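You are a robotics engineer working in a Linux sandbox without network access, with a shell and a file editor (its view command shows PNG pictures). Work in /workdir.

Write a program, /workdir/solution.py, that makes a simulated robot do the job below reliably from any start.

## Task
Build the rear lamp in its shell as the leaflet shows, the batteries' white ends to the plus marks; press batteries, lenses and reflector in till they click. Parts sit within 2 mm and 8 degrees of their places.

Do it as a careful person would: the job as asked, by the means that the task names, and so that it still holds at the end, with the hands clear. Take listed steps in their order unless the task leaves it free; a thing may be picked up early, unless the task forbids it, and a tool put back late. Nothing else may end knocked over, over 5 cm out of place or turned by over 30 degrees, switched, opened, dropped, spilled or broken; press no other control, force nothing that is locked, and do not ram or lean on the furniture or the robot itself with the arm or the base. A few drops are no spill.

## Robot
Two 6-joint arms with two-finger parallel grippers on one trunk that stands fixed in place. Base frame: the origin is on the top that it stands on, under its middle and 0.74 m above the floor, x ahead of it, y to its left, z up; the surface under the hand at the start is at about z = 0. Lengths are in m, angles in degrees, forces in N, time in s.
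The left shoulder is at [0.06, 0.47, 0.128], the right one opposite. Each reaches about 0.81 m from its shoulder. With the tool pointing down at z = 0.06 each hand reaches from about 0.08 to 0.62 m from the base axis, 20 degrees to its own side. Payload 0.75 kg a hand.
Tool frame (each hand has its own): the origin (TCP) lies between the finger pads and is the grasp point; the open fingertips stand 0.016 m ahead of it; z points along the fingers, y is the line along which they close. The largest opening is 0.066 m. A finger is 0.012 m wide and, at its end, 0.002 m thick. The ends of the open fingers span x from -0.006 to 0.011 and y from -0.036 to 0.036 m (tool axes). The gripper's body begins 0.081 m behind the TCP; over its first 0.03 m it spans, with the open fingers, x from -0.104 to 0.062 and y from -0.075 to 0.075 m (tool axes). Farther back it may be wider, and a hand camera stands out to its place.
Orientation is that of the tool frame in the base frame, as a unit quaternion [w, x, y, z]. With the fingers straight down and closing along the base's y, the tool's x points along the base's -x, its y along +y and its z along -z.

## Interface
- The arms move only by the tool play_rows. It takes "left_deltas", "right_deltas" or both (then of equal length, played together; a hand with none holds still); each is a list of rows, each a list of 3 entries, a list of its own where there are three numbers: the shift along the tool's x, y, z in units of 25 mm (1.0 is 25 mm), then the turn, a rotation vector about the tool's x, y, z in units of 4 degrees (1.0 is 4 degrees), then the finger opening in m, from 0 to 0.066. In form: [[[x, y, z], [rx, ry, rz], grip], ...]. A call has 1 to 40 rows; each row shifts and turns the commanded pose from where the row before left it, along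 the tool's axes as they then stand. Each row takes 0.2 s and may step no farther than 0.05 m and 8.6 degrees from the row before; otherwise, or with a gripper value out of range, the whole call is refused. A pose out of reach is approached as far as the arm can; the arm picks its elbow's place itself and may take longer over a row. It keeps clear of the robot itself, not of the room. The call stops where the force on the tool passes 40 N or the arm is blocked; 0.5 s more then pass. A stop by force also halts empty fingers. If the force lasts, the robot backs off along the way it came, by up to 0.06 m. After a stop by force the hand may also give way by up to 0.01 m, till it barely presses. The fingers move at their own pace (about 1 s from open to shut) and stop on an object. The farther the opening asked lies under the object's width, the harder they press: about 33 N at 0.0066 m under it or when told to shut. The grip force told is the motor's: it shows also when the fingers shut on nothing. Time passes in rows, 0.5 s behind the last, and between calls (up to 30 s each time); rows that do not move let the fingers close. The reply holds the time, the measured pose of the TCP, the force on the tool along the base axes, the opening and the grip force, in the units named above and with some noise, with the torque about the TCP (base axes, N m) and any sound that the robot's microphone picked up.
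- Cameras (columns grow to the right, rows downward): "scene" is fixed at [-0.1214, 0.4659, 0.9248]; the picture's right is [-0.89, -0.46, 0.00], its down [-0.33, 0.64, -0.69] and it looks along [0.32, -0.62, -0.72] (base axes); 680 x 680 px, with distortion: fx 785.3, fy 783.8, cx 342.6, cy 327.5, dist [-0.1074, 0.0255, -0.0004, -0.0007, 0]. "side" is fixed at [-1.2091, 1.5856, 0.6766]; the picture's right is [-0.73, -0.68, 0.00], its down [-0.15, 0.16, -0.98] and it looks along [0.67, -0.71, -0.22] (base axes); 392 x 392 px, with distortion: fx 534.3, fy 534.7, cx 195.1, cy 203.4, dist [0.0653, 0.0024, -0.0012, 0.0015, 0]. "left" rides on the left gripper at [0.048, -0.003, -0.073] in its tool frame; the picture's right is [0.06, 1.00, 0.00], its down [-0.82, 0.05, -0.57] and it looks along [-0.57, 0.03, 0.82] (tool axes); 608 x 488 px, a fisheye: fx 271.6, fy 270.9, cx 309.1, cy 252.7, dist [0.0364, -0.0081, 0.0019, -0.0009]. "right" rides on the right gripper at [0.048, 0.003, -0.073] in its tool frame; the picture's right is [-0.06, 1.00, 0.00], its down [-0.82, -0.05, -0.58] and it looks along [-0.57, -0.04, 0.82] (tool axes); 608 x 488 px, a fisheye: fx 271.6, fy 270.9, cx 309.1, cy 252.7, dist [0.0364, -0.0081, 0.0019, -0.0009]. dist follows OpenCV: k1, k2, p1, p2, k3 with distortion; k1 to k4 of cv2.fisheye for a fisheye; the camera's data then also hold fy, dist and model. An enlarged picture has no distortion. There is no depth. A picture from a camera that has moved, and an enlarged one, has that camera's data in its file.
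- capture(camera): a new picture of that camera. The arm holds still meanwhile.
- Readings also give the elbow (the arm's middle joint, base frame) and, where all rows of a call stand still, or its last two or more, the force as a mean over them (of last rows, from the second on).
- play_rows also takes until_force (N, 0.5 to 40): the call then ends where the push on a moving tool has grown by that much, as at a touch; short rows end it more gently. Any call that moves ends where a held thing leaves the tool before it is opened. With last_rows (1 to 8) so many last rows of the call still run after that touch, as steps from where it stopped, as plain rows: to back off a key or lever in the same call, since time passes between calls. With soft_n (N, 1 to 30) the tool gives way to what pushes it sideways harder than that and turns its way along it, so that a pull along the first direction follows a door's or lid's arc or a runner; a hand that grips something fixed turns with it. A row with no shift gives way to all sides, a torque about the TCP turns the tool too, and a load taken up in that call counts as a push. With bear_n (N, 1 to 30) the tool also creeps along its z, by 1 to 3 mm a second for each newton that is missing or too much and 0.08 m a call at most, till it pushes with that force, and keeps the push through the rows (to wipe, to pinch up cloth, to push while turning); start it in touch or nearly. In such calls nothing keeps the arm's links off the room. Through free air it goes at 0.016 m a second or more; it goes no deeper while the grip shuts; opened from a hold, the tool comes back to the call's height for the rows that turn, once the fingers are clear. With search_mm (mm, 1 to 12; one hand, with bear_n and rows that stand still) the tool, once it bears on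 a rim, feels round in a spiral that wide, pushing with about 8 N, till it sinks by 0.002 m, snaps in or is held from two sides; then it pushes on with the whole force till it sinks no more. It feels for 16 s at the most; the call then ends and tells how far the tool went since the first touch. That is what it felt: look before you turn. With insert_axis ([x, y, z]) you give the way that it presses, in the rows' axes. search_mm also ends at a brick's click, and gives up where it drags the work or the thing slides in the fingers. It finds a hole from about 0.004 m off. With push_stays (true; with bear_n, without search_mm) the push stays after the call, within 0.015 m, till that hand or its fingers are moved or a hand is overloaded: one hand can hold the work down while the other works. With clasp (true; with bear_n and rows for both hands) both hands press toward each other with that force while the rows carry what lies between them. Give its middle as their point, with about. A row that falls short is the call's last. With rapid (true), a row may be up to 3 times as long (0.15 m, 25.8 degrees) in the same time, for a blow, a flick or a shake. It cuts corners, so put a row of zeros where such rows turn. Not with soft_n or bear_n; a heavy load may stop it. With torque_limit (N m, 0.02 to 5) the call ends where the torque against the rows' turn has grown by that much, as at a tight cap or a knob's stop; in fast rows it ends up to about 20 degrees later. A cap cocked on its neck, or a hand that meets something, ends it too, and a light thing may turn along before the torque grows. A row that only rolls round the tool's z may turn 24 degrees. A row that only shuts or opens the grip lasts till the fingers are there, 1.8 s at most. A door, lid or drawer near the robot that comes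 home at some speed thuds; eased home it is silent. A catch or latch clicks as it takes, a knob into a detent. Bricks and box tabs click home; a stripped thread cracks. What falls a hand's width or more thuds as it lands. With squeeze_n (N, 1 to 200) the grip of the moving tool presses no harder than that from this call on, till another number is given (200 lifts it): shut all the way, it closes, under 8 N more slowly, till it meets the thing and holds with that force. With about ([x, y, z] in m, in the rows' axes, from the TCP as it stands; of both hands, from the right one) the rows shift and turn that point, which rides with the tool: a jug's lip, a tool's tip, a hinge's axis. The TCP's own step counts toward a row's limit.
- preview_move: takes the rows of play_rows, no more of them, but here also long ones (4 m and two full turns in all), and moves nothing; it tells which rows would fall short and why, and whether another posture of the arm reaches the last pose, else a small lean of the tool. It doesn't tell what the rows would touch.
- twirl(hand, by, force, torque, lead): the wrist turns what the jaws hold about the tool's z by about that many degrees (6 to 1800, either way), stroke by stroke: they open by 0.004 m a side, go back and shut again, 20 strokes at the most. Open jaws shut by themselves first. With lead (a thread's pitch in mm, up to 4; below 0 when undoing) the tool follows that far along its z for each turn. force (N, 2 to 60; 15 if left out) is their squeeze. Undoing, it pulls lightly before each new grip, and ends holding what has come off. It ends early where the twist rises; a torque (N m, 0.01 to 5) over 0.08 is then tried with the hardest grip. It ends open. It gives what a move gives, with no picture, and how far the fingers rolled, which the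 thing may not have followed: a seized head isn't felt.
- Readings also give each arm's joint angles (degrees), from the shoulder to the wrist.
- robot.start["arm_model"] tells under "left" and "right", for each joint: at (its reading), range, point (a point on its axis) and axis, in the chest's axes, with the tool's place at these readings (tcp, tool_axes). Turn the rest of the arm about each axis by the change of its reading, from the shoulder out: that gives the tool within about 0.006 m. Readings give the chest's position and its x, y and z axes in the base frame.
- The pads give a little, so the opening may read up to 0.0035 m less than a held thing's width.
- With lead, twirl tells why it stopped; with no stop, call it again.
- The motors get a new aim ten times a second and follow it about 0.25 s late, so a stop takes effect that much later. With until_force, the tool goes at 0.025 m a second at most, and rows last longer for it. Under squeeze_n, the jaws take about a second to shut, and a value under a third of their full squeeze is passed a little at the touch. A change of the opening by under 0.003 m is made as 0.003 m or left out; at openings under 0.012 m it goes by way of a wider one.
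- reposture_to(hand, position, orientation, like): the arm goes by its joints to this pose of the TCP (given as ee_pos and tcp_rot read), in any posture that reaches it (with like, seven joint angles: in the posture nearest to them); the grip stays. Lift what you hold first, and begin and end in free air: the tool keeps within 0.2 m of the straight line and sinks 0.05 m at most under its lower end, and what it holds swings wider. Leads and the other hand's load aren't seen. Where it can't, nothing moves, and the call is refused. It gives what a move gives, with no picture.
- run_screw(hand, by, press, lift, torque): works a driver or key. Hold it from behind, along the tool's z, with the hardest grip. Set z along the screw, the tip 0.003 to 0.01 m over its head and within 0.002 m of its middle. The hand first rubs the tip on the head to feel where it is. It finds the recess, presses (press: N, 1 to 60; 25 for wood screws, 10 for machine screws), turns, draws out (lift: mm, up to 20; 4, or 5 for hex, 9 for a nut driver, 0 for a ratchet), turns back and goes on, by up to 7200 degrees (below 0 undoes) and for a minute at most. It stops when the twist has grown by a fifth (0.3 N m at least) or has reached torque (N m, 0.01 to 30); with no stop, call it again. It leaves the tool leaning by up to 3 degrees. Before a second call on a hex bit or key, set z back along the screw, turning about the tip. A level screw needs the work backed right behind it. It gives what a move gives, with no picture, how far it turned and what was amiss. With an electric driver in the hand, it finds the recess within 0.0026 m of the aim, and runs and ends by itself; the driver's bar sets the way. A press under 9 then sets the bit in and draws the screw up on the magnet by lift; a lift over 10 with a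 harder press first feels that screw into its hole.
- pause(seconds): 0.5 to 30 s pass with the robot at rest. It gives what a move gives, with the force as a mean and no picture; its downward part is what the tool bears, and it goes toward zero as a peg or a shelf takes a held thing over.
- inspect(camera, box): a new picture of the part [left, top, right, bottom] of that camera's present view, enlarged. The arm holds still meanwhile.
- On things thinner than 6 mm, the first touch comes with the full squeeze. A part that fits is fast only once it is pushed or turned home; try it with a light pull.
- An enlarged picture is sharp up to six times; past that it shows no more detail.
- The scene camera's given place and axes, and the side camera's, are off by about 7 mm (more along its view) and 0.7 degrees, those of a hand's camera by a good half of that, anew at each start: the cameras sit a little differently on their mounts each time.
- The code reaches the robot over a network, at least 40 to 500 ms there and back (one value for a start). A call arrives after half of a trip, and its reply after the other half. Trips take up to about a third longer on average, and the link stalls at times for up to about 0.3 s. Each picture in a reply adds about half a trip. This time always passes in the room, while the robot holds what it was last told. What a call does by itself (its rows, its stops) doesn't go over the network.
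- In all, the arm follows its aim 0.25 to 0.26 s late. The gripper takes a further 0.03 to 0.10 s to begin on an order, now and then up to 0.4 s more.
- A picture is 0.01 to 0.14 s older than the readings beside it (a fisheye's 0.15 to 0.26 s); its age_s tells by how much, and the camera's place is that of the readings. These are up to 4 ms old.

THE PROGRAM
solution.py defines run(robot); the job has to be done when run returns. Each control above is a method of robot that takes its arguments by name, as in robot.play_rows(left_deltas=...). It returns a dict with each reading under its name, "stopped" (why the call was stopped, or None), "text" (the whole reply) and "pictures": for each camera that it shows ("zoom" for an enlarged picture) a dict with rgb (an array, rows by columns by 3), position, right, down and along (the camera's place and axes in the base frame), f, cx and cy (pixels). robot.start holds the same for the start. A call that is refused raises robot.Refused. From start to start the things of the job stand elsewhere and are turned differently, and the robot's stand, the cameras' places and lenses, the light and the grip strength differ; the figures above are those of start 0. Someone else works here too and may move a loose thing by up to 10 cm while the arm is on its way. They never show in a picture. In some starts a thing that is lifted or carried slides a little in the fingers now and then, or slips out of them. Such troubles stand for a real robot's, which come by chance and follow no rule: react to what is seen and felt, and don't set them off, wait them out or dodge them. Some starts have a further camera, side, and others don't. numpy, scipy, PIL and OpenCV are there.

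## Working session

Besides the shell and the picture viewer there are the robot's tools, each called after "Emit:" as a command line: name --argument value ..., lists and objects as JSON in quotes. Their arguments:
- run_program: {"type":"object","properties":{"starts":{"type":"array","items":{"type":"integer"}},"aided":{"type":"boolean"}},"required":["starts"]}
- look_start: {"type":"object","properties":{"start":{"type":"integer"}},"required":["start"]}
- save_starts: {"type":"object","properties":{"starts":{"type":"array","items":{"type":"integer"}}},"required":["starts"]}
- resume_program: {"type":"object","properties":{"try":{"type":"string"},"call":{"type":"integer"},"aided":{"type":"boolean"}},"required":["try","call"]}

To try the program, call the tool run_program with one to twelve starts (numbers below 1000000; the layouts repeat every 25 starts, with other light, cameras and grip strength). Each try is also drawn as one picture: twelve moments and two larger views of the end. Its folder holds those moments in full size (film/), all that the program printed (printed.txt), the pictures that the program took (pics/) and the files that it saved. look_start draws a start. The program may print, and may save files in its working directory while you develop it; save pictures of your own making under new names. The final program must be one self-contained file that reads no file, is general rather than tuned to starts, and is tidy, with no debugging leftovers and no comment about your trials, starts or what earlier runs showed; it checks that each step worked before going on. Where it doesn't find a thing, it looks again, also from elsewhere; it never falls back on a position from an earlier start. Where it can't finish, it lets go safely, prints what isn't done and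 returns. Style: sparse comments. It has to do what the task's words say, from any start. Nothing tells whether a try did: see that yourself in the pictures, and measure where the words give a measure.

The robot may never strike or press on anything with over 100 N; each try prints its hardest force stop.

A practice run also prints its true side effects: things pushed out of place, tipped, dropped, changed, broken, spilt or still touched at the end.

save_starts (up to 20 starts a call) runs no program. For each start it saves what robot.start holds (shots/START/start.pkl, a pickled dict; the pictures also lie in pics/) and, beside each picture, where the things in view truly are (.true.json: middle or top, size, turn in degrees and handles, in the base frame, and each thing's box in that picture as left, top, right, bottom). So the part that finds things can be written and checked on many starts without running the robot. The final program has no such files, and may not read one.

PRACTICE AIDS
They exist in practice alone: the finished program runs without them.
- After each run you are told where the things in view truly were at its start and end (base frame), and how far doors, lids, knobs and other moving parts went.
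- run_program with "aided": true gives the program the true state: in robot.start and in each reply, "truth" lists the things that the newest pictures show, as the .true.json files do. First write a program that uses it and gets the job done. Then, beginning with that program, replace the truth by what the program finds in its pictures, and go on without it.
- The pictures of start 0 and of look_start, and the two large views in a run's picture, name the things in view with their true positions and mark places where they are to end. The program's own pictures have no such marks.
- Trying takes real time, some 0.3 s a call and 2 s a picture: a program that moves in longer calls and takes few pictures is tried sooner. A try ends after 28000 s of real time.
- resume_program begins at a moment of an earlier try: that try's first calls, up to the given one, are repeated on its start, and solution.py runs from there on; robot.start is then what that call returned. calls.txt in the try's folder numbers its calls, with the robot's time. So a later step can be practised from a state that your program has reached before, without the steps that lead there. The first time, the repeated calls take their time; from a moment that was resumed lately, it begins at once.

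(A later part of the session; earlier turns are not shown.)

```bash
cd /workdir; wc -l src/*.py; awk '$1>=90 && $1<=160' runs/056_start134/log.txt | cut -c1-220
```

```text
  133 src/a_geom.py
  196 src/b_fit.py
  236 src/c_models.py
   99 src/d_kin.py
  177 src/e_arm.py
  224 src/f_plan.py
  245 src/g_find.py
  556 src/h_job.py
 1866 total
 90   shell 0.81 [ 0.73  0.6  -0.2  -0.04  0.1  -0.07]
 91   fitted 0.84 [-0.01  0.33  0.46  0.2  -0.11 -0.  ] mirror cup
 91   fitted 0.84 [-0.03  0.33  0.5   0.2  -0.1   0.  ] mirror cup
 92   shell 0.80 [ 0.66  0.38 -0.03 -0.04  0.1  -0.08]
 93   fitted 0.74 [ 0.18  0.37  0.73  0.22 -0.28 -0.  ] button
 93   fitted 0.74 [ 0.12  0.37  0.89  0.22 -0.32 -0.  ] button
 94   ways [(0.14, [-0.0, -0.0, 1.0])]
 94   marks [0.   0.   0.   0.   2.09 0.35 0.   0.  ] [11, 11, 16, 14]
 95   ways [(0.22, [0.0, -0.0, 1.0])]
 95   marks [2.86 1.36 0.   0.   0.   0.35 0.   0.  ] [12, 12, 12, 16]
 95   preview [ 82.08  -1.44 133.98   4.95  56.63   2.83] every row is in reach
 95 lamp lens [  87.59 -237.21   12.06] cost 0.35 tilt 9.76
 96   over 0.71 [-0.13  0.05 -0.05  0.24  0.26 -0.  ]
 96   at [-0.59 -0.29 -1.15  0.1   0.09  0.03] [-0.4  1.8  3. ]
 96   at [-0.94  0.55  0.23  0.17  0.09  0.11] [0.1 1.3 2.8]
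 96   width 23.00 32.50 [-0.72  0.72  0.49  0.11 -0.17  0.07]
 97   held 0.75 [-0.14  0.    0.18 -0.06 -0.02 -0.26]
 97   held 0.75 [-0.14  0.    0.18 -0.06 -0.02 -0.26]
 97   held 0.75 [-0.14  0.    0.18 -0.06 -0.02 -0.26]
 98   shell 0.74 [ 0.42  0.49 -0.3   0.01  0.02 -0.2 ]
 99   held 0.54 [ 1.21  0.03  3.26 -0.16  2.87  0.02]
 99   held 0.66 [-0.84 -0.17  6.23  0.03  0.12  0.07]
 99   held 0.66 [-0.84 -0.17  6.23  0.04  0.11  0.06]
 99     low 25.37 [-3.26  0.4  -0.48  0.43 -0.2 ] [-4.1 -4.5  2.9]
100   shell 0.75 [-0.01  0.53 -0.22  0.01  0.03 -0.19]
101   held 0.62 [ 0.01 -0.01  0.14  0.16 -0.3   0.05]
101   held 0.65 [-0.81  0.06  1.1  -0.04 -1.04  0.15]
101   held 0.62 [ 0.01 -0.01  0.14  0.16 -0.32  0.05]
101     low 25.15 [-2.88  0.23 -0.19  0.26 -0.23] [-4.1 -4.5  2.9]
102   shell 0.77 [-0.35  0.49 -0.23  0.01  0.02 -0.14]
103   held 0.62 [ 0.01  0.17  0.15 -0.03 -0.41  0.13]
103   held 0.66 [-0.83  0.07  0.99 -0.1  -0.78  0.13]
103   held 0.62 [ 0.01  0.15  0.2   0.   -0.54  0.1 ]
103     low 25.00 [-2.71  0.09  0.22  0.26 -0.42] [-4.1 -4.5  2.9]
104   shell 0.76 [-0.6   0.45 -0.23 -0.    0.02 -0.11]
105   held 0.61 [ 0.01  0.04 -0.05 -0.05  0.11  0.04]
105   held 0.66 [-0.83 -0.1   0.83 -0.06 -0.37 -0.01]
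105   held 0.61 [ 0.01  0.07 -0.08 -0.09  0.19  0.07]
105     low 24.02 [-2.34  0.66  0.61  0.32 -0.45] [-4.1 -4.5  2.9]
105     low 22.91 [ 1.84  2.41  0.21 -0.27  0.14] [-4.8 -5.7  2.1]
105     low 22.57 [ 2.96  3.6   0.51 -0.51  0.24] [ 0.9 -1.4  2.5]
105     low 20.04 [ 0.57  0.95  0.04 -0.04  0.18] [2.4 0.3 2.5]
105     low 17.19 [ 0.15  0.09 -0.23  0.11 -0.29] [-0.2 -0.6  1.9]
105     low 14.96 [-0.16 -0.59 -0.17  0.18 -0.04] [2.4 1.  3.2]
105     low 11.13 [-0.69 -0.51 -0.09  0.14  0.1 ] [0.7 1.4 3.2]
105     low 8.96 [-0.92 -0.4  -0.1   0.15 -0.  ] [ 0.  -0.8  2.8]
105     low 8.96 [-0.92 -0.4  -0.1   0.15 -0.  ] [ 0.  -0.8  2.8]
105     low 5.77 [-0.29  0.41  0.3  -0.29 -0.09] [2.5 1.  2.9]
105     low 4.44 [-0.06  0.3   0.09 -0.09  0.05] [-4.5 -3.6  0.9]
105     low 1.55 [ 0.13  0.23  0.   -0.08  0.05] [-2.  -3.2  4.7]
105     low 1.44 [ 0.1   0.22  0.   -0.04  0.03] [-0.4 -1.5  7.1]
105     low 1.45 [ 0.13  0.21 -0.03 -0.08  0.07] [-0.1 -2.   9.6]
105     low 1.45 [ 0.13  0.21 -0.03 -0.08  0.07] [ 0.  -1.4  9. ]
105     low 1.33 [0.17 0.22 0.04 0.   0.09] [ 1.9  1.8 11.9]
106   held 0.61 [ 0.83  0.08 -1.09 -0.24  0.08  0.14]
106   held 0.59 [ 0.82  0.08 -1.19 -0.26  0.31  0.16]
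106   held 0.59 [ 0.82  0.08 -1.21 -0.26  0.35  0.16]
106   engaged [0.28 0.06 0.17] [ 0.13 -0.36  2.56]
106     low 1.33 [ 0.  0. -0. -0. -0.] [ 1.9  1.8 11.9]
106     bear 12 [ 0.06  0.02  1.24 -0.01 -0.1  -0.03] [ 1.9  1.1 20.8]
106     bear 16 [-0.07  0.02  1.1  -0.13 -0.2   0.03] [ 2.9  2.2 23.5]
106     bear 20 [-0.31 -0.29  0.87 -0.34 -0.31  0.11] [-0.4 -0.2 26.9]
106     bear 24 [-0.32 -0.36  0.44 -0.45 -0.45  0.19] [ 4.6  2.6 29.6]
106     bear 28 [-0.13 -0.25 -0.4  -0.58 -0.7   0.31] [ 3.1  3.  32.9]
106     bear 32 [-0.07 -0.54 -1.14 -0.75 -0.84  0.36] [ 1.7  0.9 35.4]
107   shell 0.64 [-0.24 -0.07  0.15 -0.01 -0.03 -0.01]
107   fitted 0.68 [-0.33 -0.16  2.51 -1.02  0.84 -0.21] lamp lens
107   fitted 0.68 [-0.51 -0.16  2.62 -1.16  1.17 -0.28] lamp lens
107     low 13.70 [-0.25  1.48  0.15 -0.18 -0.02] [1.6 0.4 2.5]
107     low 11.29 [ 0.47  1.09  0.15 -0.19  0.09] [0.4 1.  2.9]
107     low 9.79 [ 0.55  0.32  0.14 -0.15  0.05] [1.7 0.8 3.8]
107     low 6.54 [ 0.51 -0.38 -0.1   0.13  0.11] [-1.5 -1.4  1.1]
107     low 4.62 [ 0.26 -0.12 -0.17  0.23  0.09] [ 0.4 -0.1  3.1]
107     low 1.15 [ 0.24  0.07  0.06 -0.02 -0.25] [1.1 0.  0.1]
107     low -0.17 [ 0.31 -0.12  0.02  0.   -0.3 ] [1.3 0.6 3.7]
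107     low -1.24 [ 0.18 -0.23  0.02 -0.01  0.03] [1.9 1.1 4.8]
107     low -1.76 [ 0.35 -0.23  0.05 -0.02  0.08] [ 0.6 -1.1  8.1]
107     low -2.16 [ 0.48 -0.37  0.1  -0.07  0.02] [ 0.4 -1.5 14.6]
107     bear 12 [ 0.48 -0.45 -2.36  0.13 -0.13  0.03] [ 1.1  1.3 17.3]
107     bear 16 [ 0.37 -0.56 -2.55  0.1  -0.09  0.07] [ 2.2  1.8 22.5]
107     bear 20 [ 0.57 -0.63 -2.57  0.14 -0.18  0.07] [-0.1  0.9 27. ]
107     bear 24 [ 0.38 -0.76 -2.76  0.08 -0.16  0.09] [-0.7  0.8 31.5]
107     bear 28 [ 0.38 -0.87 -2.95  0.04 -0.14 -0.01] [ 2.1  2.9 36.6]
108   shell 0.64 [-0.07 -0.13  0.1   0.01 -0.05 -0.05]
108   fitted 0.68 [-0.11 -0.23  2.47 -0.83  0.79  0.06] lamp lens
108   fitted 0.68 [-0.27 -0.23  2.58 -0.94  1.09  0.01] lamp lens
108     low 12.77 [-0.6  -2.02 -0.48  0.46  0.02] [-2.5 -2.2  1.2]
108     low 10.45 [ 1.24  0.94 -0.04 -0.07  0.13] [-0.7 -1.1  2.6]
108     low 8.56 [ 0.93  2.12  0.11 -0.2   0.15] [1.5 0.5 3.1]
108     low 5.66 [-0.15  0.95  0.13 -0.23  0.22] [1.2 1.7 2.8]
108     low 4.05 [ 0.44  0.51  0.18 -0.29  0.23] [0.8 0.8 2.2]
108     low 1.88 [-0.34 -0.09 -0.1   0.05 -0.03] [0.5 0.  2.2]
108     low -0.81 [-0.43 -0.55 -0.09  0.02 -0.04] [0.8 0.6 2.5]
108     low -1.69 [-0.14 -0.84 -0.06 -0.03 -0.06] [-1.9 -0.6  5.8]
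108     low -1.90 [-0.05 -0.74 -0.07 -0.02 -0.06] [-3.9 -3.2 11.5]
108     bear 12 [ 0.05 -0.62 -2.1  -0.04 -0.05 -0.06] [-0.1  1.3 19.2]
108     bear 16 [-0.15 -1.02 -2.48 -0.1  -0.   -0.06] [-0.9 -0.2 22.8]
108     bear 20 [-0.27 -1.16 -2.6  -0.16  0.09 -0.12] [-1.2 -0.4 27. ]
108     bear 24 [-0.38 -1.27 -2.79 -0.18  0.12 -0.12] [ 3.3  2.7 32.6]
108     bear 28 [-0.48 -1.37 -2.98 -0.21  0.14 -0.12] [ 0.5  1.2 38.1]
109   shell 0.65 [-0.49 -0.54  0.08  0.06 -0.04 -0.04]
109   fitted 0.67 [-0.23 -0.22  2.31 -0.84  0.81  0.05] lamp lens
109   fitted 0.68 [-0.39 -0.22  2.41 -0.94  1.12  0.  ] lamp lens
109 TROUBLE lamp lens did not seat
109   preview [ 41.2   15.29 107.58   4.74  57.8  -46.86] every row is in reach
109 lamp lens [ 345.65 -216.11   20.4 ] cost 0.17 tilt 1.22
109   preview [ 41.2   15.29 107.58   4.74  57.8  -46.86] every row is in reach
109   restage 0.14 0.03
110   shell 0.53 [-0.24 -0.54  0.09 -0.08 -0.03 -0.03]
110   shell 0.53 [-0.23 -0.53  0.12 -0.18 -0.16 -0.  ]
111   over 0.63 [-0.18 -0.69  0.55 -0.06  0.63  0.08]
111   at [-0.66  0.65 -0.81 -0.12 -0.03 -0.07] [0.8 1.1 2.4]
111   at [-0.1   1.01  0.86  0.08 -0.23 -0.03] [0.4 0.2 1.6]
111   at [ 0.76 -0.2  -0.25  0.29  0.17 -0.04] [ 6.2  5.9 -1.7]
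111   width 23.00 32.60 [ 0.77  0.   -0.46  0.27  0.2  -0.03]
112   tight 0.75 [ 0.1  -0.1   0.03  0.21  0.39 -0.17]
113   held 0.62 [0.17 0.15 0.75 0.24 0.14 0.35]
113   held 0.62 [0.17 0.15 0.76 0.25 0.14 0.35]
113   held 0.56 [-0.23 -0.04  1.42  0.37 -0.54  0.15]
114   held 0.62 [-0.38 -0.22  0.59  0.   -0.45 -0.19]
114   held 0.62 [-0.38 -0.22  0.6   0.   -0.46 -0.19]
114   held 0.62 [-0.38 -0.22  0.6  -0.01 -0.46 -0.2 ]
114     low 12.86 [-0.83  0.35  0.27 -0.3   0.25] [0.1 0.3 1.9]
114     low 11.20 [ 0.07 -0.01  0.09 -0.22 -0.18] [-5.1 -0.7  0.6]
114     low 9.63 [ 0.62  0.46  0.07 -0.18  0.28] [-5.2 -1.6  1.2]
114     low 6.57 [ 0.31 -0.05 -0.18  0.23 -0.16] [-1.1  0.1  1.2]
114     low 4.61 [ 0.27  1.37  0.29 -0.09  0.1 ] [1.7 1.7 3.1]
114     low 3.48 [ 0.35 -0.71 -0.15 -0.05  0.02] [-0.3  0.1  2.6]
114     low 1.02 [ 0.45  0.15 -0.15  0.11 -0.17] [ 0.7 -0.7  1.7]
114     low -0.32 [ 0.15  0.34  0.01 -0.03 -0.03] [1.3 0.7 3.8]
114     low -1.73 [ 0.81  0.85  0.14 -0.14 -0.12] [ 0.8 -0.2  9. ]
115   shell 0.80 [-0.45 -0.45 -0.25  0.03 -0.02 -0.01]
115   fitted 0.66 [-0.34  0.21 -0.08  0.06 -0.87  0.04] circuit board
115   fitted 0.66 [-0.24  0.22 -0.14 -0.03 -1.59 -0.03] circuit board
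116   shell 0.79 [-0.45 -0.59  0.02  0.09 -0.05 -0.05]
117   fitted 0.60 [ 0.59 -0.64  0.44  7.63 -0.91 -0.07] mirror cup
117   fitted 0.80 [-0.18  0.26  2.07 12.37  0.02 -0.11] mirror cup
118   shell 0.77 [-0.29 -0.63  0.26 -0.11 -0.05 -0.01]
119   fitted 0.83 [-0.   -0.16  1.41 11.64 -0.19  0.01] mirror cup
119   fitted 0.83 [-0.02 -0.13  1.55 12.16 -0.13 -0.04] mirror cup
120   shell 0.83 [-0.67 -0.43  0.15  0.08 -0.02 -0.02]
121   fitted 0.52 [-0.   -0.46  1.39  6.26 -1.32 -0.05] mirror cup
121   fitted 0.77 [-0.08 -0.08  1.24 11.79 -0.15  0.37] mirror cup
121 TROUBLE mirror cup did not seat
121   preview [ 34.65   9.74 117.06  11.59  49.32 121.93] every row is in reach
121 mirror cup [ 345.11 -238.94   19.67] cost 0.10 tilt 6.95
122   over 0.68 [-0.23  0.04  0.76  0.95 -0.21 -0.05]
122   at [-0.65 -0.91 -2.02 -0.09 -0.05 -0.11] [1.1 1.3 3. ]
122   at [-0.4   0.6  -0.12 -0.2   0.1  -0.22] [0.7 1.6 3.8]
122   width 13.50 33.10 [-0.69  0.56  0.26 -0.26  0.22 -0.2 ]
123   held 0.80 [-0.44 -0.07  0.72  0.53 -0.22 -0.05]
123   held 0.80 [-0.47 -0.07  0.77  0.52 -0.26 -0.05]
123   held 0.80 [-0.48 -0.07  0.78  0.52 -0.26 -0.05]
124   shell 0.79 [-0.57 -0.27  0.21  0.08 -0.02  0.02]
125   held 0.80 [-0.01 -0.01  0.03  0.07 -0.03 -0.01]
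125   held 0.80 [-0.02 -0.01  0.03  0.07 -0.03 -0.01]
125   held 0.80 [-0.02 -0.01  0.03  0.07 -0.03 -0.01]
125     low 21.55 [ 0.98  0.15  0.14 -0.14  0.06] [-1.2 -1.1  1.5]
125     low 18.35 [-0.01 -0.39 -0.04  0.12  0.08] [-0.3  0.8  3.1]
125     low 15.84 [-0.37 -1.08 -0.16  0.24  0.09] [-0.8 -0.7  2.6]
125     low 15.14 [-0.19 -0.45 -0.05  0.17  0.12] [0.6 0.9 3.2]
126   shell 0.78 [-0.61 -0.37  0.09  0.09 -0.01  0.  ]
127   held 0.78 [-0.03  0.01  0.06 -0.01 -0.04  0.  ]
127   held 0.78 [-0.03  0.01  0.07 -0.   -0.04  0.  ]
127   held 0.78 [-0.03  0.01  0.07 -0.   -0.04  0.  ]
127     low 15.19 [-0.13 -0.38 -0.09  0.15  0.14] [0.6 0.9 3.2]
127     low 13.36 [ 0.13  0.79 -0.07 -0.36 -0.47] [1.2 1.1 3.5]
127     low 10.79 [-0.21 -0.12  0.32 -0.13  0.18] [1.5 0.5 4. ]
127     low 10.97 [ 0.04  0.76  0.03 -0.39  0.11] [-4.2 -3.2  6.4]
127     low 10.87 [ 0.23  1.52 -0.02 -0.3   0.28] [-6.7 -3.3 10.1]
127     low 10.79 [ 0.26  0.55  0.08  0.14 -0.32] [-3.8 -0.8  9.3]
127     low 12.46 [ 0.15 -0.18  0.09 -0.39  0.02] [ 7.   5.6 -1.3]
127     low 10.45 [-0.2  -0.46 -0.17 -0.11  0.02] [-5.4 -4.4 -0.5]
127     low 10.07 [ 0.3   0.1  -0.04 -0.23  0.04] [-1.6 -0.4  8.6]
127     low 9.88 [ 0.38 -0.28  0.02  0.25  0.07] [-4.2 -4.1  1.6]
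127     low 7.87 [ 1.54 -0.66 -0.03 -0.22 -0.04] [0.8 1.1 4.3]
127     low 17.54 [-0.8   0.97 -0.18 -0.23 -0.17] [-0.1 -0.2 -5.6]
127     low 17.08 [-1.07  1.4   0.16  0.06 -0.11] [0.  0.1 2.6]
127     low 14.58 [ 0.14  0.06  0.29  0.01 -0.02] [1.2 0.2 3.1]
127     low 10.55 [-0.78 -1.34 -0.27  0.13  0.39] [-1.1 -0.4  2.1]
127     low 8.87 [-0.82 -0.47  0.02  0.34  0.1 ] [-1.4 -1.2  3.8]
127     low 8.87 [-0.82 -0.47  0.02  0.34  0.1 ] [-1.4 -1.2  3.8]
127     low 6.64 [ 0.9  -1.73 -0.03 -0.24 -0.04] [ 0.  -1.1  4.1]
127     low 6.65 [ 1.05 -1.64 -0.06 -0.33 -0.38] [-5.2 -6.8  5.3]
127     low 6.56 [ 1.31 -1.53  0.03 -0.25 -0.14] [-5.6 -8.1  9.4]
127     low 6.53 [ 1.33 -1.48 -0.25  0.14 -0.07] [-4.2 -7.1  7.4]
127     low 7.24 [ 1.05 -1.26  0.05 -0.08 -0.04] [ 6.4  1.6 -1.2]
127     low 6.63 [ 1.14 -1.51  0.11 -0.15 -0.04] [-1.7 -5.7  5.3]
127     low 6.53 [ 1.06 -1.51  0.11 -0.16 -0.35] [-0.7 -6.1 10. ]
127     low 6.63 [ 1.02 -1.5  -0.04 -0.01 -0.13] [-3.8 -9.7  7. ]
127     low 6.43 [ 1.06 -1.4  -0.1  -0.   -0.1 ] [-2.8 -8.9 14.9]
128   shell 0.82 [ 0.22  0.76  0.2   0.03  0.05 -0.03]
129   held 0.81 [ 0.04  0.01 -0.08 -0.06  0.19  0.01]
129   held 0.81 [ 0.04  0.01 -0.08 -0.06  0.2   0.  ]
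129   held 0.81 [ 0.04  0.01 -0.08 -0.06  0.2   0.  ]
129     low 22.38 [-0.73 -0.81  0.3  -0.29 -0.02] [-0.2 -0.1 -5.3]
129     low 19.82 [-1.34  0.5   0.42  0.22  0.02] [-4.6 -4.5  0.6]
129     low 18.56 [0.43 0.37 0.13 0.03 0.04] [-4.6 -3.2  1.4]
129     low 15.75 [ 1.31  0.76  0.05 -0.36 -0.03] [-0.3  1.1  1.3]
129     low 14.06 [ 0.   -0.52  0.04  0.25 -0.23] [-1.   0.   1.5]
130   shell 0.79 [ 0.54  0.58 -0.07  0.03  0.05 -0.08]
131   held 0.79 [-0.    0.01  0.04 -0.09  0.09  0.01]
131   held 0.79 [-0.    0.01  0.04 -0.08  0.09  0.01]
131   held 0.79 [-0.    0.01  0.04 -0.09  0.09  0.01]
131     low 14.29 [-0.29 -0.33  0.15  0.19 -0.18] [-1.   0.   1.5]
131     low 13.95 [ 0.67 -0.18 -0.03 -0.21 -0.28] [-1.5 -0.8  2.4]
131     low 11.76 [ 0.84  0.66  0.03 -0.24  0.  ] [ 0.9 -0.1  3.4]
131     low 10.40 [ 1.66  0.92  0.4  -0.08  0.12] [1.2 0.5 4.8]
131     low 8.96 [ 1.75 -1.45 -0.06 -0.22 -0.21] [1.4 0.1 4.9]
131     low 6.84 [ 0.46 -2.3  -0.2   0.08 -0.19] [-1.8 -3.3  4.1]
131     low 17.37 [-1.59  1.89  0.23  0.09  0.37] [ 0.8  0.4 -5.4]
131     low 14.74 [ 0.04  0.03 -0.16  0.01  0.13] [1.5 2.6 2.2]
131     low 13.74 [ 0.03  0.1  -0.04 -0.09  0.15] [1.8 1.1 2.9]
131     low 12.54 [-0.39  0.15  0.07 -0.17  0.2 ] [1.4 0.5 4.5]
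131     low 10.35 [ 0.06  0.05  0.01 -0.1  -0.19] [-2.5 -3.1  4.1]
131     low 10.26 [ 0.16 -0.05  0.01 -0.11 -0.29] [-2.  -1.3  9.6]
131     low 10.10 [ 0.24 -0.34  0.15  0.12  0.2 ] [-3.1 -3.7  9.4]
131     low 10.10 [ 0.33 -0.34  0.15  0.11  0.2 ] [-2.6 -4.   9. ]
131     low 10.09 [ 0.44 -0.27 -0.19 -0.23  0.07] [-3.2 -2.6 11.6]
131     low 10.09 [ 0.44 -0.27 -0.19 -0.23  0.07] [-3.2 -2.6 11.6]
131     low 7.53 [ 1.13 -1.84 -0.19  0.21 -0.05] [ 0.7 -1.   4.4]
131     low 6.65 [ 1.67 -1.77 -0.21 -0.01 -0.34] [-0.2 -2.   6.6]
131     low 6.16 [ 1.83 -1.53 -0.1  -0.06  0.13] [ 1.5 -0.9 12.2]
131     low 6.67 [ 1.62 -1.85  0.33 -0.49 -0.36] [ 5.2 -1.   2.8]
131     low 6.64 [ 1.49 -1.69  0.05 -0.2  -0.28] [-2.9 -7.3  5.1]
131     low 6.27 [ 1.38 -1.53 -0.09 -0.07 -0.26] [-3.8 -8.9  8.8]
131     low 6.24 [ 1.26 -1.36 -0.12 -0.   -0.35] [-2.6 -7.7  7. ]
131     low 5.38 [ 0.68 -1.6  -0.39 -0.02 -0.05] [-1.4 -5.4 11.6]
132   shell 0.81 [ 0.56  0.67  0.05  0.03  0.04 -0.08]
133   held 0.76 [-0.77  0.01 -1.18 -0.2   1.82  0.02]
133   held 0.76 [-0.73  0.01 -1.24 -0.19  1.88  0.02]
133   held 0.76 [-0.73  0.02 -1.25 -0.19  1.89  0.02]
133     low 21.62 [-1.7   0.45  1.81  0.34  0.28] [ 0.9  0.  -5.2]
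133     low 19.06 [-1.2   1.36  0.43 -0.06  0.1 ] [-5.3 -5.5 -0.6]
133     low 18.40 [-0.14  0.4  -0.13 -0.01  0.05] [-4.5 -4.6 -0.2]
133     low 16.81 [-0.15  0.63 -0.15  0.01 -0.28] [-0.8 -0.5  3. ]
133     low 14.70 [ 0.09  1.05 -0.13  0.03 -0.24] [-1.1 -0.1  2.5]
134   shell 0.80 [ 0.36  0.76 -0.12  0.02  0.03 -0.01]
135   held 0.71 [ 0.07  0.03 -0.12 -0.06  0.18  0.01]
135   held 0.71 [ 0.08  0.03 -0.14 -0.05  0.19  0.01]
135   held 0.71 [ 0.08  0.03 -0.14 -0.05  0.19  0.01]
135     low 14.99 [ 0.87  1.02  0.06  0.02 -0.31] [-1.1 -0.1  2.5]
135     low 12.18 [ 0.87 -0.23  0.16  0.04  0.16] [0.5 2.  2. ]
135     low 10.79 [ 0.65  0.41  0.21 -0.    0.18] [1.1 1.  3.8]
135     low 10.39 [ 0.64  0.44 -0.04 -0.37  0.03] [-1.5 -0.6  9.6]
135     low 10.43 [ 0.73  0.33  0.09 -0.16  0.11] [-5.4 -4.8  5.5]
135     low 10.34 [ 0.72  0.43  0.1  -0.15  0.11] [-1.5 -1.2 11.3]
135     low 9.95 [ 0.42 -0.64 -0.16 -0.01  0.1 ] [-1.5 -2.7 10.1]
135     low 9.81 [ 0.45 -0.96 -0.02  0.14 -0.2 ] [ 0.2 -2.  10.1]
135     low 9.81 [ 0.45 -0.96 -0.02  0.14 -0.2 ] [ 0.2 -2.  10.1]
135     low 6.84 [ 0.67 -2.55 -0.38  0.34 -0.31] [2.3 0.7 7.4]
135     low 7.03 [ 0.61 -2.62 -0.31  0.17 -0.21] [ 7.5  4.3 -1.8]
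135     low 6.69 [ 0.72 -2.45 -0.31 -0.15 -0.19] [-0.8 -3.4 12.3]
135     low 6.79 [ 1.09 -2.32 -0.23 -0.17  0.22] [-6.2 -9.7  9. ]
136   shell 0.81 [ 0.43  0.76  0.12  0.04  0.04 -0.07]
137   held 0.74 [-0.01  0.01 -0.02 -0.08  0.12  0.01]
137   held 0.74 [-0.01  0.01 -0.02 -0.08  0.12  0.01]
137   held 0.74 [-0.01  0.01 -0.02 -0.08  0.12  0.01]
137     low 21.97 [-1.74  0.44  0.24 -0.04 -0.02] [ 0.9  0.1 -4.9]
137     low 20.17 [-0.88  1.47  0.27 -0.05  0.04] [-4.  -4.1  1.2]
137     low 17.63 [ 0.55 -0.29 -0.16 -0.12  0.05] [ 0.1 -0.7  2. ]
137     low 16.32 [ 0.77 -0.21 -0.05 -0.28 -0.4 ] [1.9 1.7 3.3]
137     low 13.18 [-0.09  0.19  0.13  0.21  0.05] [0.3 1.5 3.3]
138   shell 0.80 [ 0.45  0.74 -0.06  0.03  0.03 -0.06]
139   held 0.69 [ 0.01 -0.    0.01 -0.03 -0.02  0.  ]
139   held 0.69 [ 0.01 -0.    0.01 -0.03 -0.02  0.  ]
139   held 0.69 [ 0.01 -0.    0.01 -0.03 -0.03  0.  ]
139     low 13.35 [-0.11  1.02  0.12  0.18  0.03] [0.3 1.5 3.3]
139     low 11.34 [-0.44  0.96  0.17  0.13  0.13] [-0.2  0.3  2.9]
139     low 10.49 [ 1.1   0.34  0.1  -0.32 -0.46] [0.8 0.8 4.7]
139     low 8.50 [ 1.02 -0.75 -0.15 -0.1  -0.11] [0.5 0.1 3.8]
139     low 17.85 [-1.33 -0.68  0.05  0.24  0.3 ] [-0.1  0.3 -4.6]
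139     low 16.63 [-0.34  0.52  0.03  0.26  0.34] [-4.6 -4.8  1. ]
139     low 16.09 [ 1.42  1.59  0.11 -0.35  0.05] [0.8 1.  2.6]
139     low 13.09 [ 0.68  1.21  0.11 -0.35 -0.48] [-0.2 -0.1  1.7]
139     low 10.54 [ 0.72 -1.14  0.25  0.11 -0.48] [2.2 1.4 1.6]
139     low 8.01 [ 0.15 -1.15 -0.13  0.04  0.39] [-1.8 -2.4  2.4]
139     low 18.20 [ 0.23  0.64 -0.14 -0.12  0.33] [ 0.5  0.3 -5.4]
139     low 17.02 [-0.17  1.8   0.16  0.05 -0.21] [-0.1  0.1  2.6]
139     low 14.43 [-0.54 -0.31  0.16  0.14 -0.32] [1.4 1.8 2.9]
139     low 13.51 [-0.46  0.23 -0.06 -0.14  0.13] [-0.4 -0.9  3.7]
139     low 11.49 [-0.07  0.69  0.02 -0.21 -0.15] [1.1 0.9 2.1]
139     low 9.38 [ 0.45 -0.42 -0.11 -0.06 -0.31] [-2.3 -1.9  3.1]
139     low 7.83 [ 1.48 -1.31  0.09  0.15  0.11] [1.1 0.1 2.9]
139     low 7.83 [ 1.48 -1.31  0.09  0.15  0.11] [1.1 0.1 2.9]
139     low 6.92 [ 2.04 -1.6  -0.12 -0.29 -0.1 ] [ 0.1 -0.5  7.3]
139     low 6.70 [ 1.49 -1.39 -0.04 -0.16 -0.19] [3.1 0.2 4.4]
139     low 6.21 [ 0.98 -1.08 -0.03 -0.1  -0.4 ] [-0.7 -2.2  8.9]
139     low 6.08 [ 0.74 -0.99 -0.05  0.01  0.21] [-1.8 -4.1  8.5]
139     low 5.96 [ 0.59 -0.9  -0.02  0.08  0.17] [-1.5 -4.3  9.4]
140   shell 0.81 [ 0.46  0.48 -0.04  0.02  0.04 -0.06]
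141   held 0.74 [ 0.02  0.01 -0.07 -0.02  0.12  0.  ]
141   held 0.74 [ 0.03  0.01 -0.07 -0.02  0.13  0.  ]
141   held 0.74 [ 0.03  0.01 -0.07 -0.02  0.13  0.  ]
141     low 20.98 [-1.62  1.35  0.3   0.05  0.3 ] [ 0.3  0.  -5. ]
141     low 19.53 [ 0.37  0.81 -0.03 -0.17 -0.01] [-4.6 -3.5  1.8]
141     low 18.07 [ 1.03  0.89  0.06 -0.22 -0.03] [1.  1.3 2.7]
141     low 16.44 [ 0.22  1.02  0.12 -0.22  0.03] [1.5 1.6 3.4]
141     low 14.22 [ 0.35  1.01  0.06 -0.14  0.05] [0.2 1.  2.8]
142   shell 0.79 [ 0.45  0.78  0.12  0.03  0.03 -0.04]
143   held 0.71 [-0.   -0.01  0.04 -0.02  0.01  0.  ]
143   held 0.71 [-0.   -0.01  0.05 -0.02  0.01  0.  ]
143   held 0.71 [-0.   -0.01  0.05 -0.02  0.01  0.  ]
143     low 14.02 [-0.26  0.7   0.07 -0.14  0.03] [0.2 1.  2.8]
143     low 11.64 [ 0.36 -0.32 -0.01 -0.01  0.06] [0.4 1.2 3.3]
143     low 9.44 [ 0.88 -0.46 -0.1   0.09  0.03] [-1.6 -0.6  4. ]
143     low 8.95 [ 1.08 -0.4   0.    0.    0.04] [1.8 0.1 4.9]
143     low 7.39 [ 0.35 -1.86  0.01  0.1  -0.3 ] [0.7 0.2 5.3]
143     low 18.13 [ 0.28 -0.78  0.09 -0.09  0.1 ] [ 1.6  0.9 -5.2]
143     low 16.41 [ 0.82  0.22  0.04 -0.01  0.13] [-4.6 -4.8  0.1]
143     low 15.23 [ 0.78  1.83  0.26 -0.23 -0.28] [1.5 0.4 3.4]
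143     low 12.91 [ 0.24  1.3   0.1  -0.05 -0.27] [0.9 1.3 2.9]
143     low 11.73 [ 0.51  0.24 -0.03  0.14  0.19] [1.  0.5 3.4]
143     low 9.74 [ 0.16  0.13 -0.12  0.23  0.29] [0.9 0.6 3.7]
143     low 7.32 [ 0.79 -1.52 -0.34 -0.18 -0.38] [1.9 1.1 3.7]
143     low 17.12 [-1.51 -0.84  0.11 -0.1   0.07] [ 0.4  0.2 -5.3]
143     low 16.26 [0.23 0.94 0.54 0.01 0.17] [-4.7 -4.8  0.2]
143     low 14.20 [ 0.42  1.34  0.23 -0.1   0.18] [-5.3 -3.8 -0.1]
143     low 12.31 [ 0.47  1.23  0.16 -0.07  0.02] [-0.6  0.3  3. ]
143     low 10.32 [ 0.14  0.66  0.15 -0.07  0.06] [0.4 0.9 3.3]
143     low 8.69 [ 1.37 -0.66  0.12  0.02 -0.24] [0.7 0.1 4.5]
143     low 8.69 [ 1.37 -0.66  0.12  0.02 -0.24] [0.7 0.1 4.5]
143     low 6.59 [ 1.67 -1.44 -0.16 -0.29 -0.07] [ 0.3 -1.   4.6]
143     low 5.85 [ 0.98 -1.32 -0.07 -0.06 -0.26] [-1.  -3.3  6.5]
143     low 5.35 [ 0.66 -1.05 -0.05 -0.05 -0.23] [-1.1 -2.5  9.3]
143     low 3.85 [ 0.49 -0.58  0.05 -0.07  0.34] [-1.6 -3.9  8.7]
143     low 3.86 [ 0.6  -0.47 -0.17  0.08  0.08] [-2.7 -3.9  5.9]
143     low 2.75 [ 0.55 -0.3   0.05  0.06  0.18] [ 0.3 -2.   7. ]
143     low 1.03 [ 0.18 -0.1  -0.09  0.08 -0.07] [ 0.  -3.   7.1]
144   held 0.66 [-0.13  0.02  0.15 -0.06 -0.18  0.01]
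144   held 0.65 [-0.15  0.03  0.18 -0.08 -0.22  0.01]
144   held 0.65 [-0.16  0.03  0.19 -0.08 -0.23  0.01]
144   engaged [0.03 0.07 0.08] [ 0.83 -0.22  0.9 ]
144     low 1.03 [ 0.  0.  0. -0. -0.] [ 0.  -3.   7.1]
144     low 0.25 [-0.02 -0.3  -0.08  0.05 -0.07] [ 1.  -2.9  5.7]
145   shell 0.81 [ 0.28  0.34  0.02 -0.09  0.09 -0.18]
145   fitted 0.63 [ 0.29  0.43  0.14 -0.1  -0.41 -0.02] circuit board
145   fitted 0.63 [ 0.32  0.43  0.12 -0.14 -0.74 -0.03] circuit board
146   shell 0.83 [ 0.31  0.26 -0.06 -0.1   0.09 -0.13]
147   fitted 0.84 [ 0.33 -0.54  0.82  4.73  1.66 -0.04] mirror cup
147   fitted 0.84 [ 0.26 -0.49  0.94  4.98  1.79 -0.07] mirror cup
148   shell 0.82 [ 0.43  0.53 -0.06 -0.08  0.07 -0.16]
149   fitted 0.82 [-0.33  0.09  0.49  0.38  0.78  0.  ] mirror cup
149   fitted 0.83 [-0.37  0.09  0.56  0.38  0.85 -0.  ] mirror cup
150   shell 0.80 [ 0.53  0.85  0.07 -0.09  0.07 -0.15]
151   fitted 0.22 [-0.2   0.15 -0.81 -0.23 -0.42  0.  ] button
151   fitted 0.25 [-0.62  0.16 -2.49  0.03  6.65  0.01] button
152   shell 0.76 [ 0.52  0.4   0.29 -0.02  0.06 -0.13]
153   fitted 0.20 [-0.11 -0.4  -0.03  1.83 -1.36  0.03] button
153   fitted 0.17 [-0.87 -4.96  0.62 -4.34 -0.19  0.08] button
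154   shell 0.80 [ 0.24  0.48  0.38  0.04  0.04 -0.16]
155   fitted 0.16 [ 1.34 -0.52 -0.17  0.08  0.06 -0.  ] button
155   fitted 0.16 [-1.32  9.77  3.98 12.38 -1.81 -0.03] button
155 TROUBLE button did not seat
```

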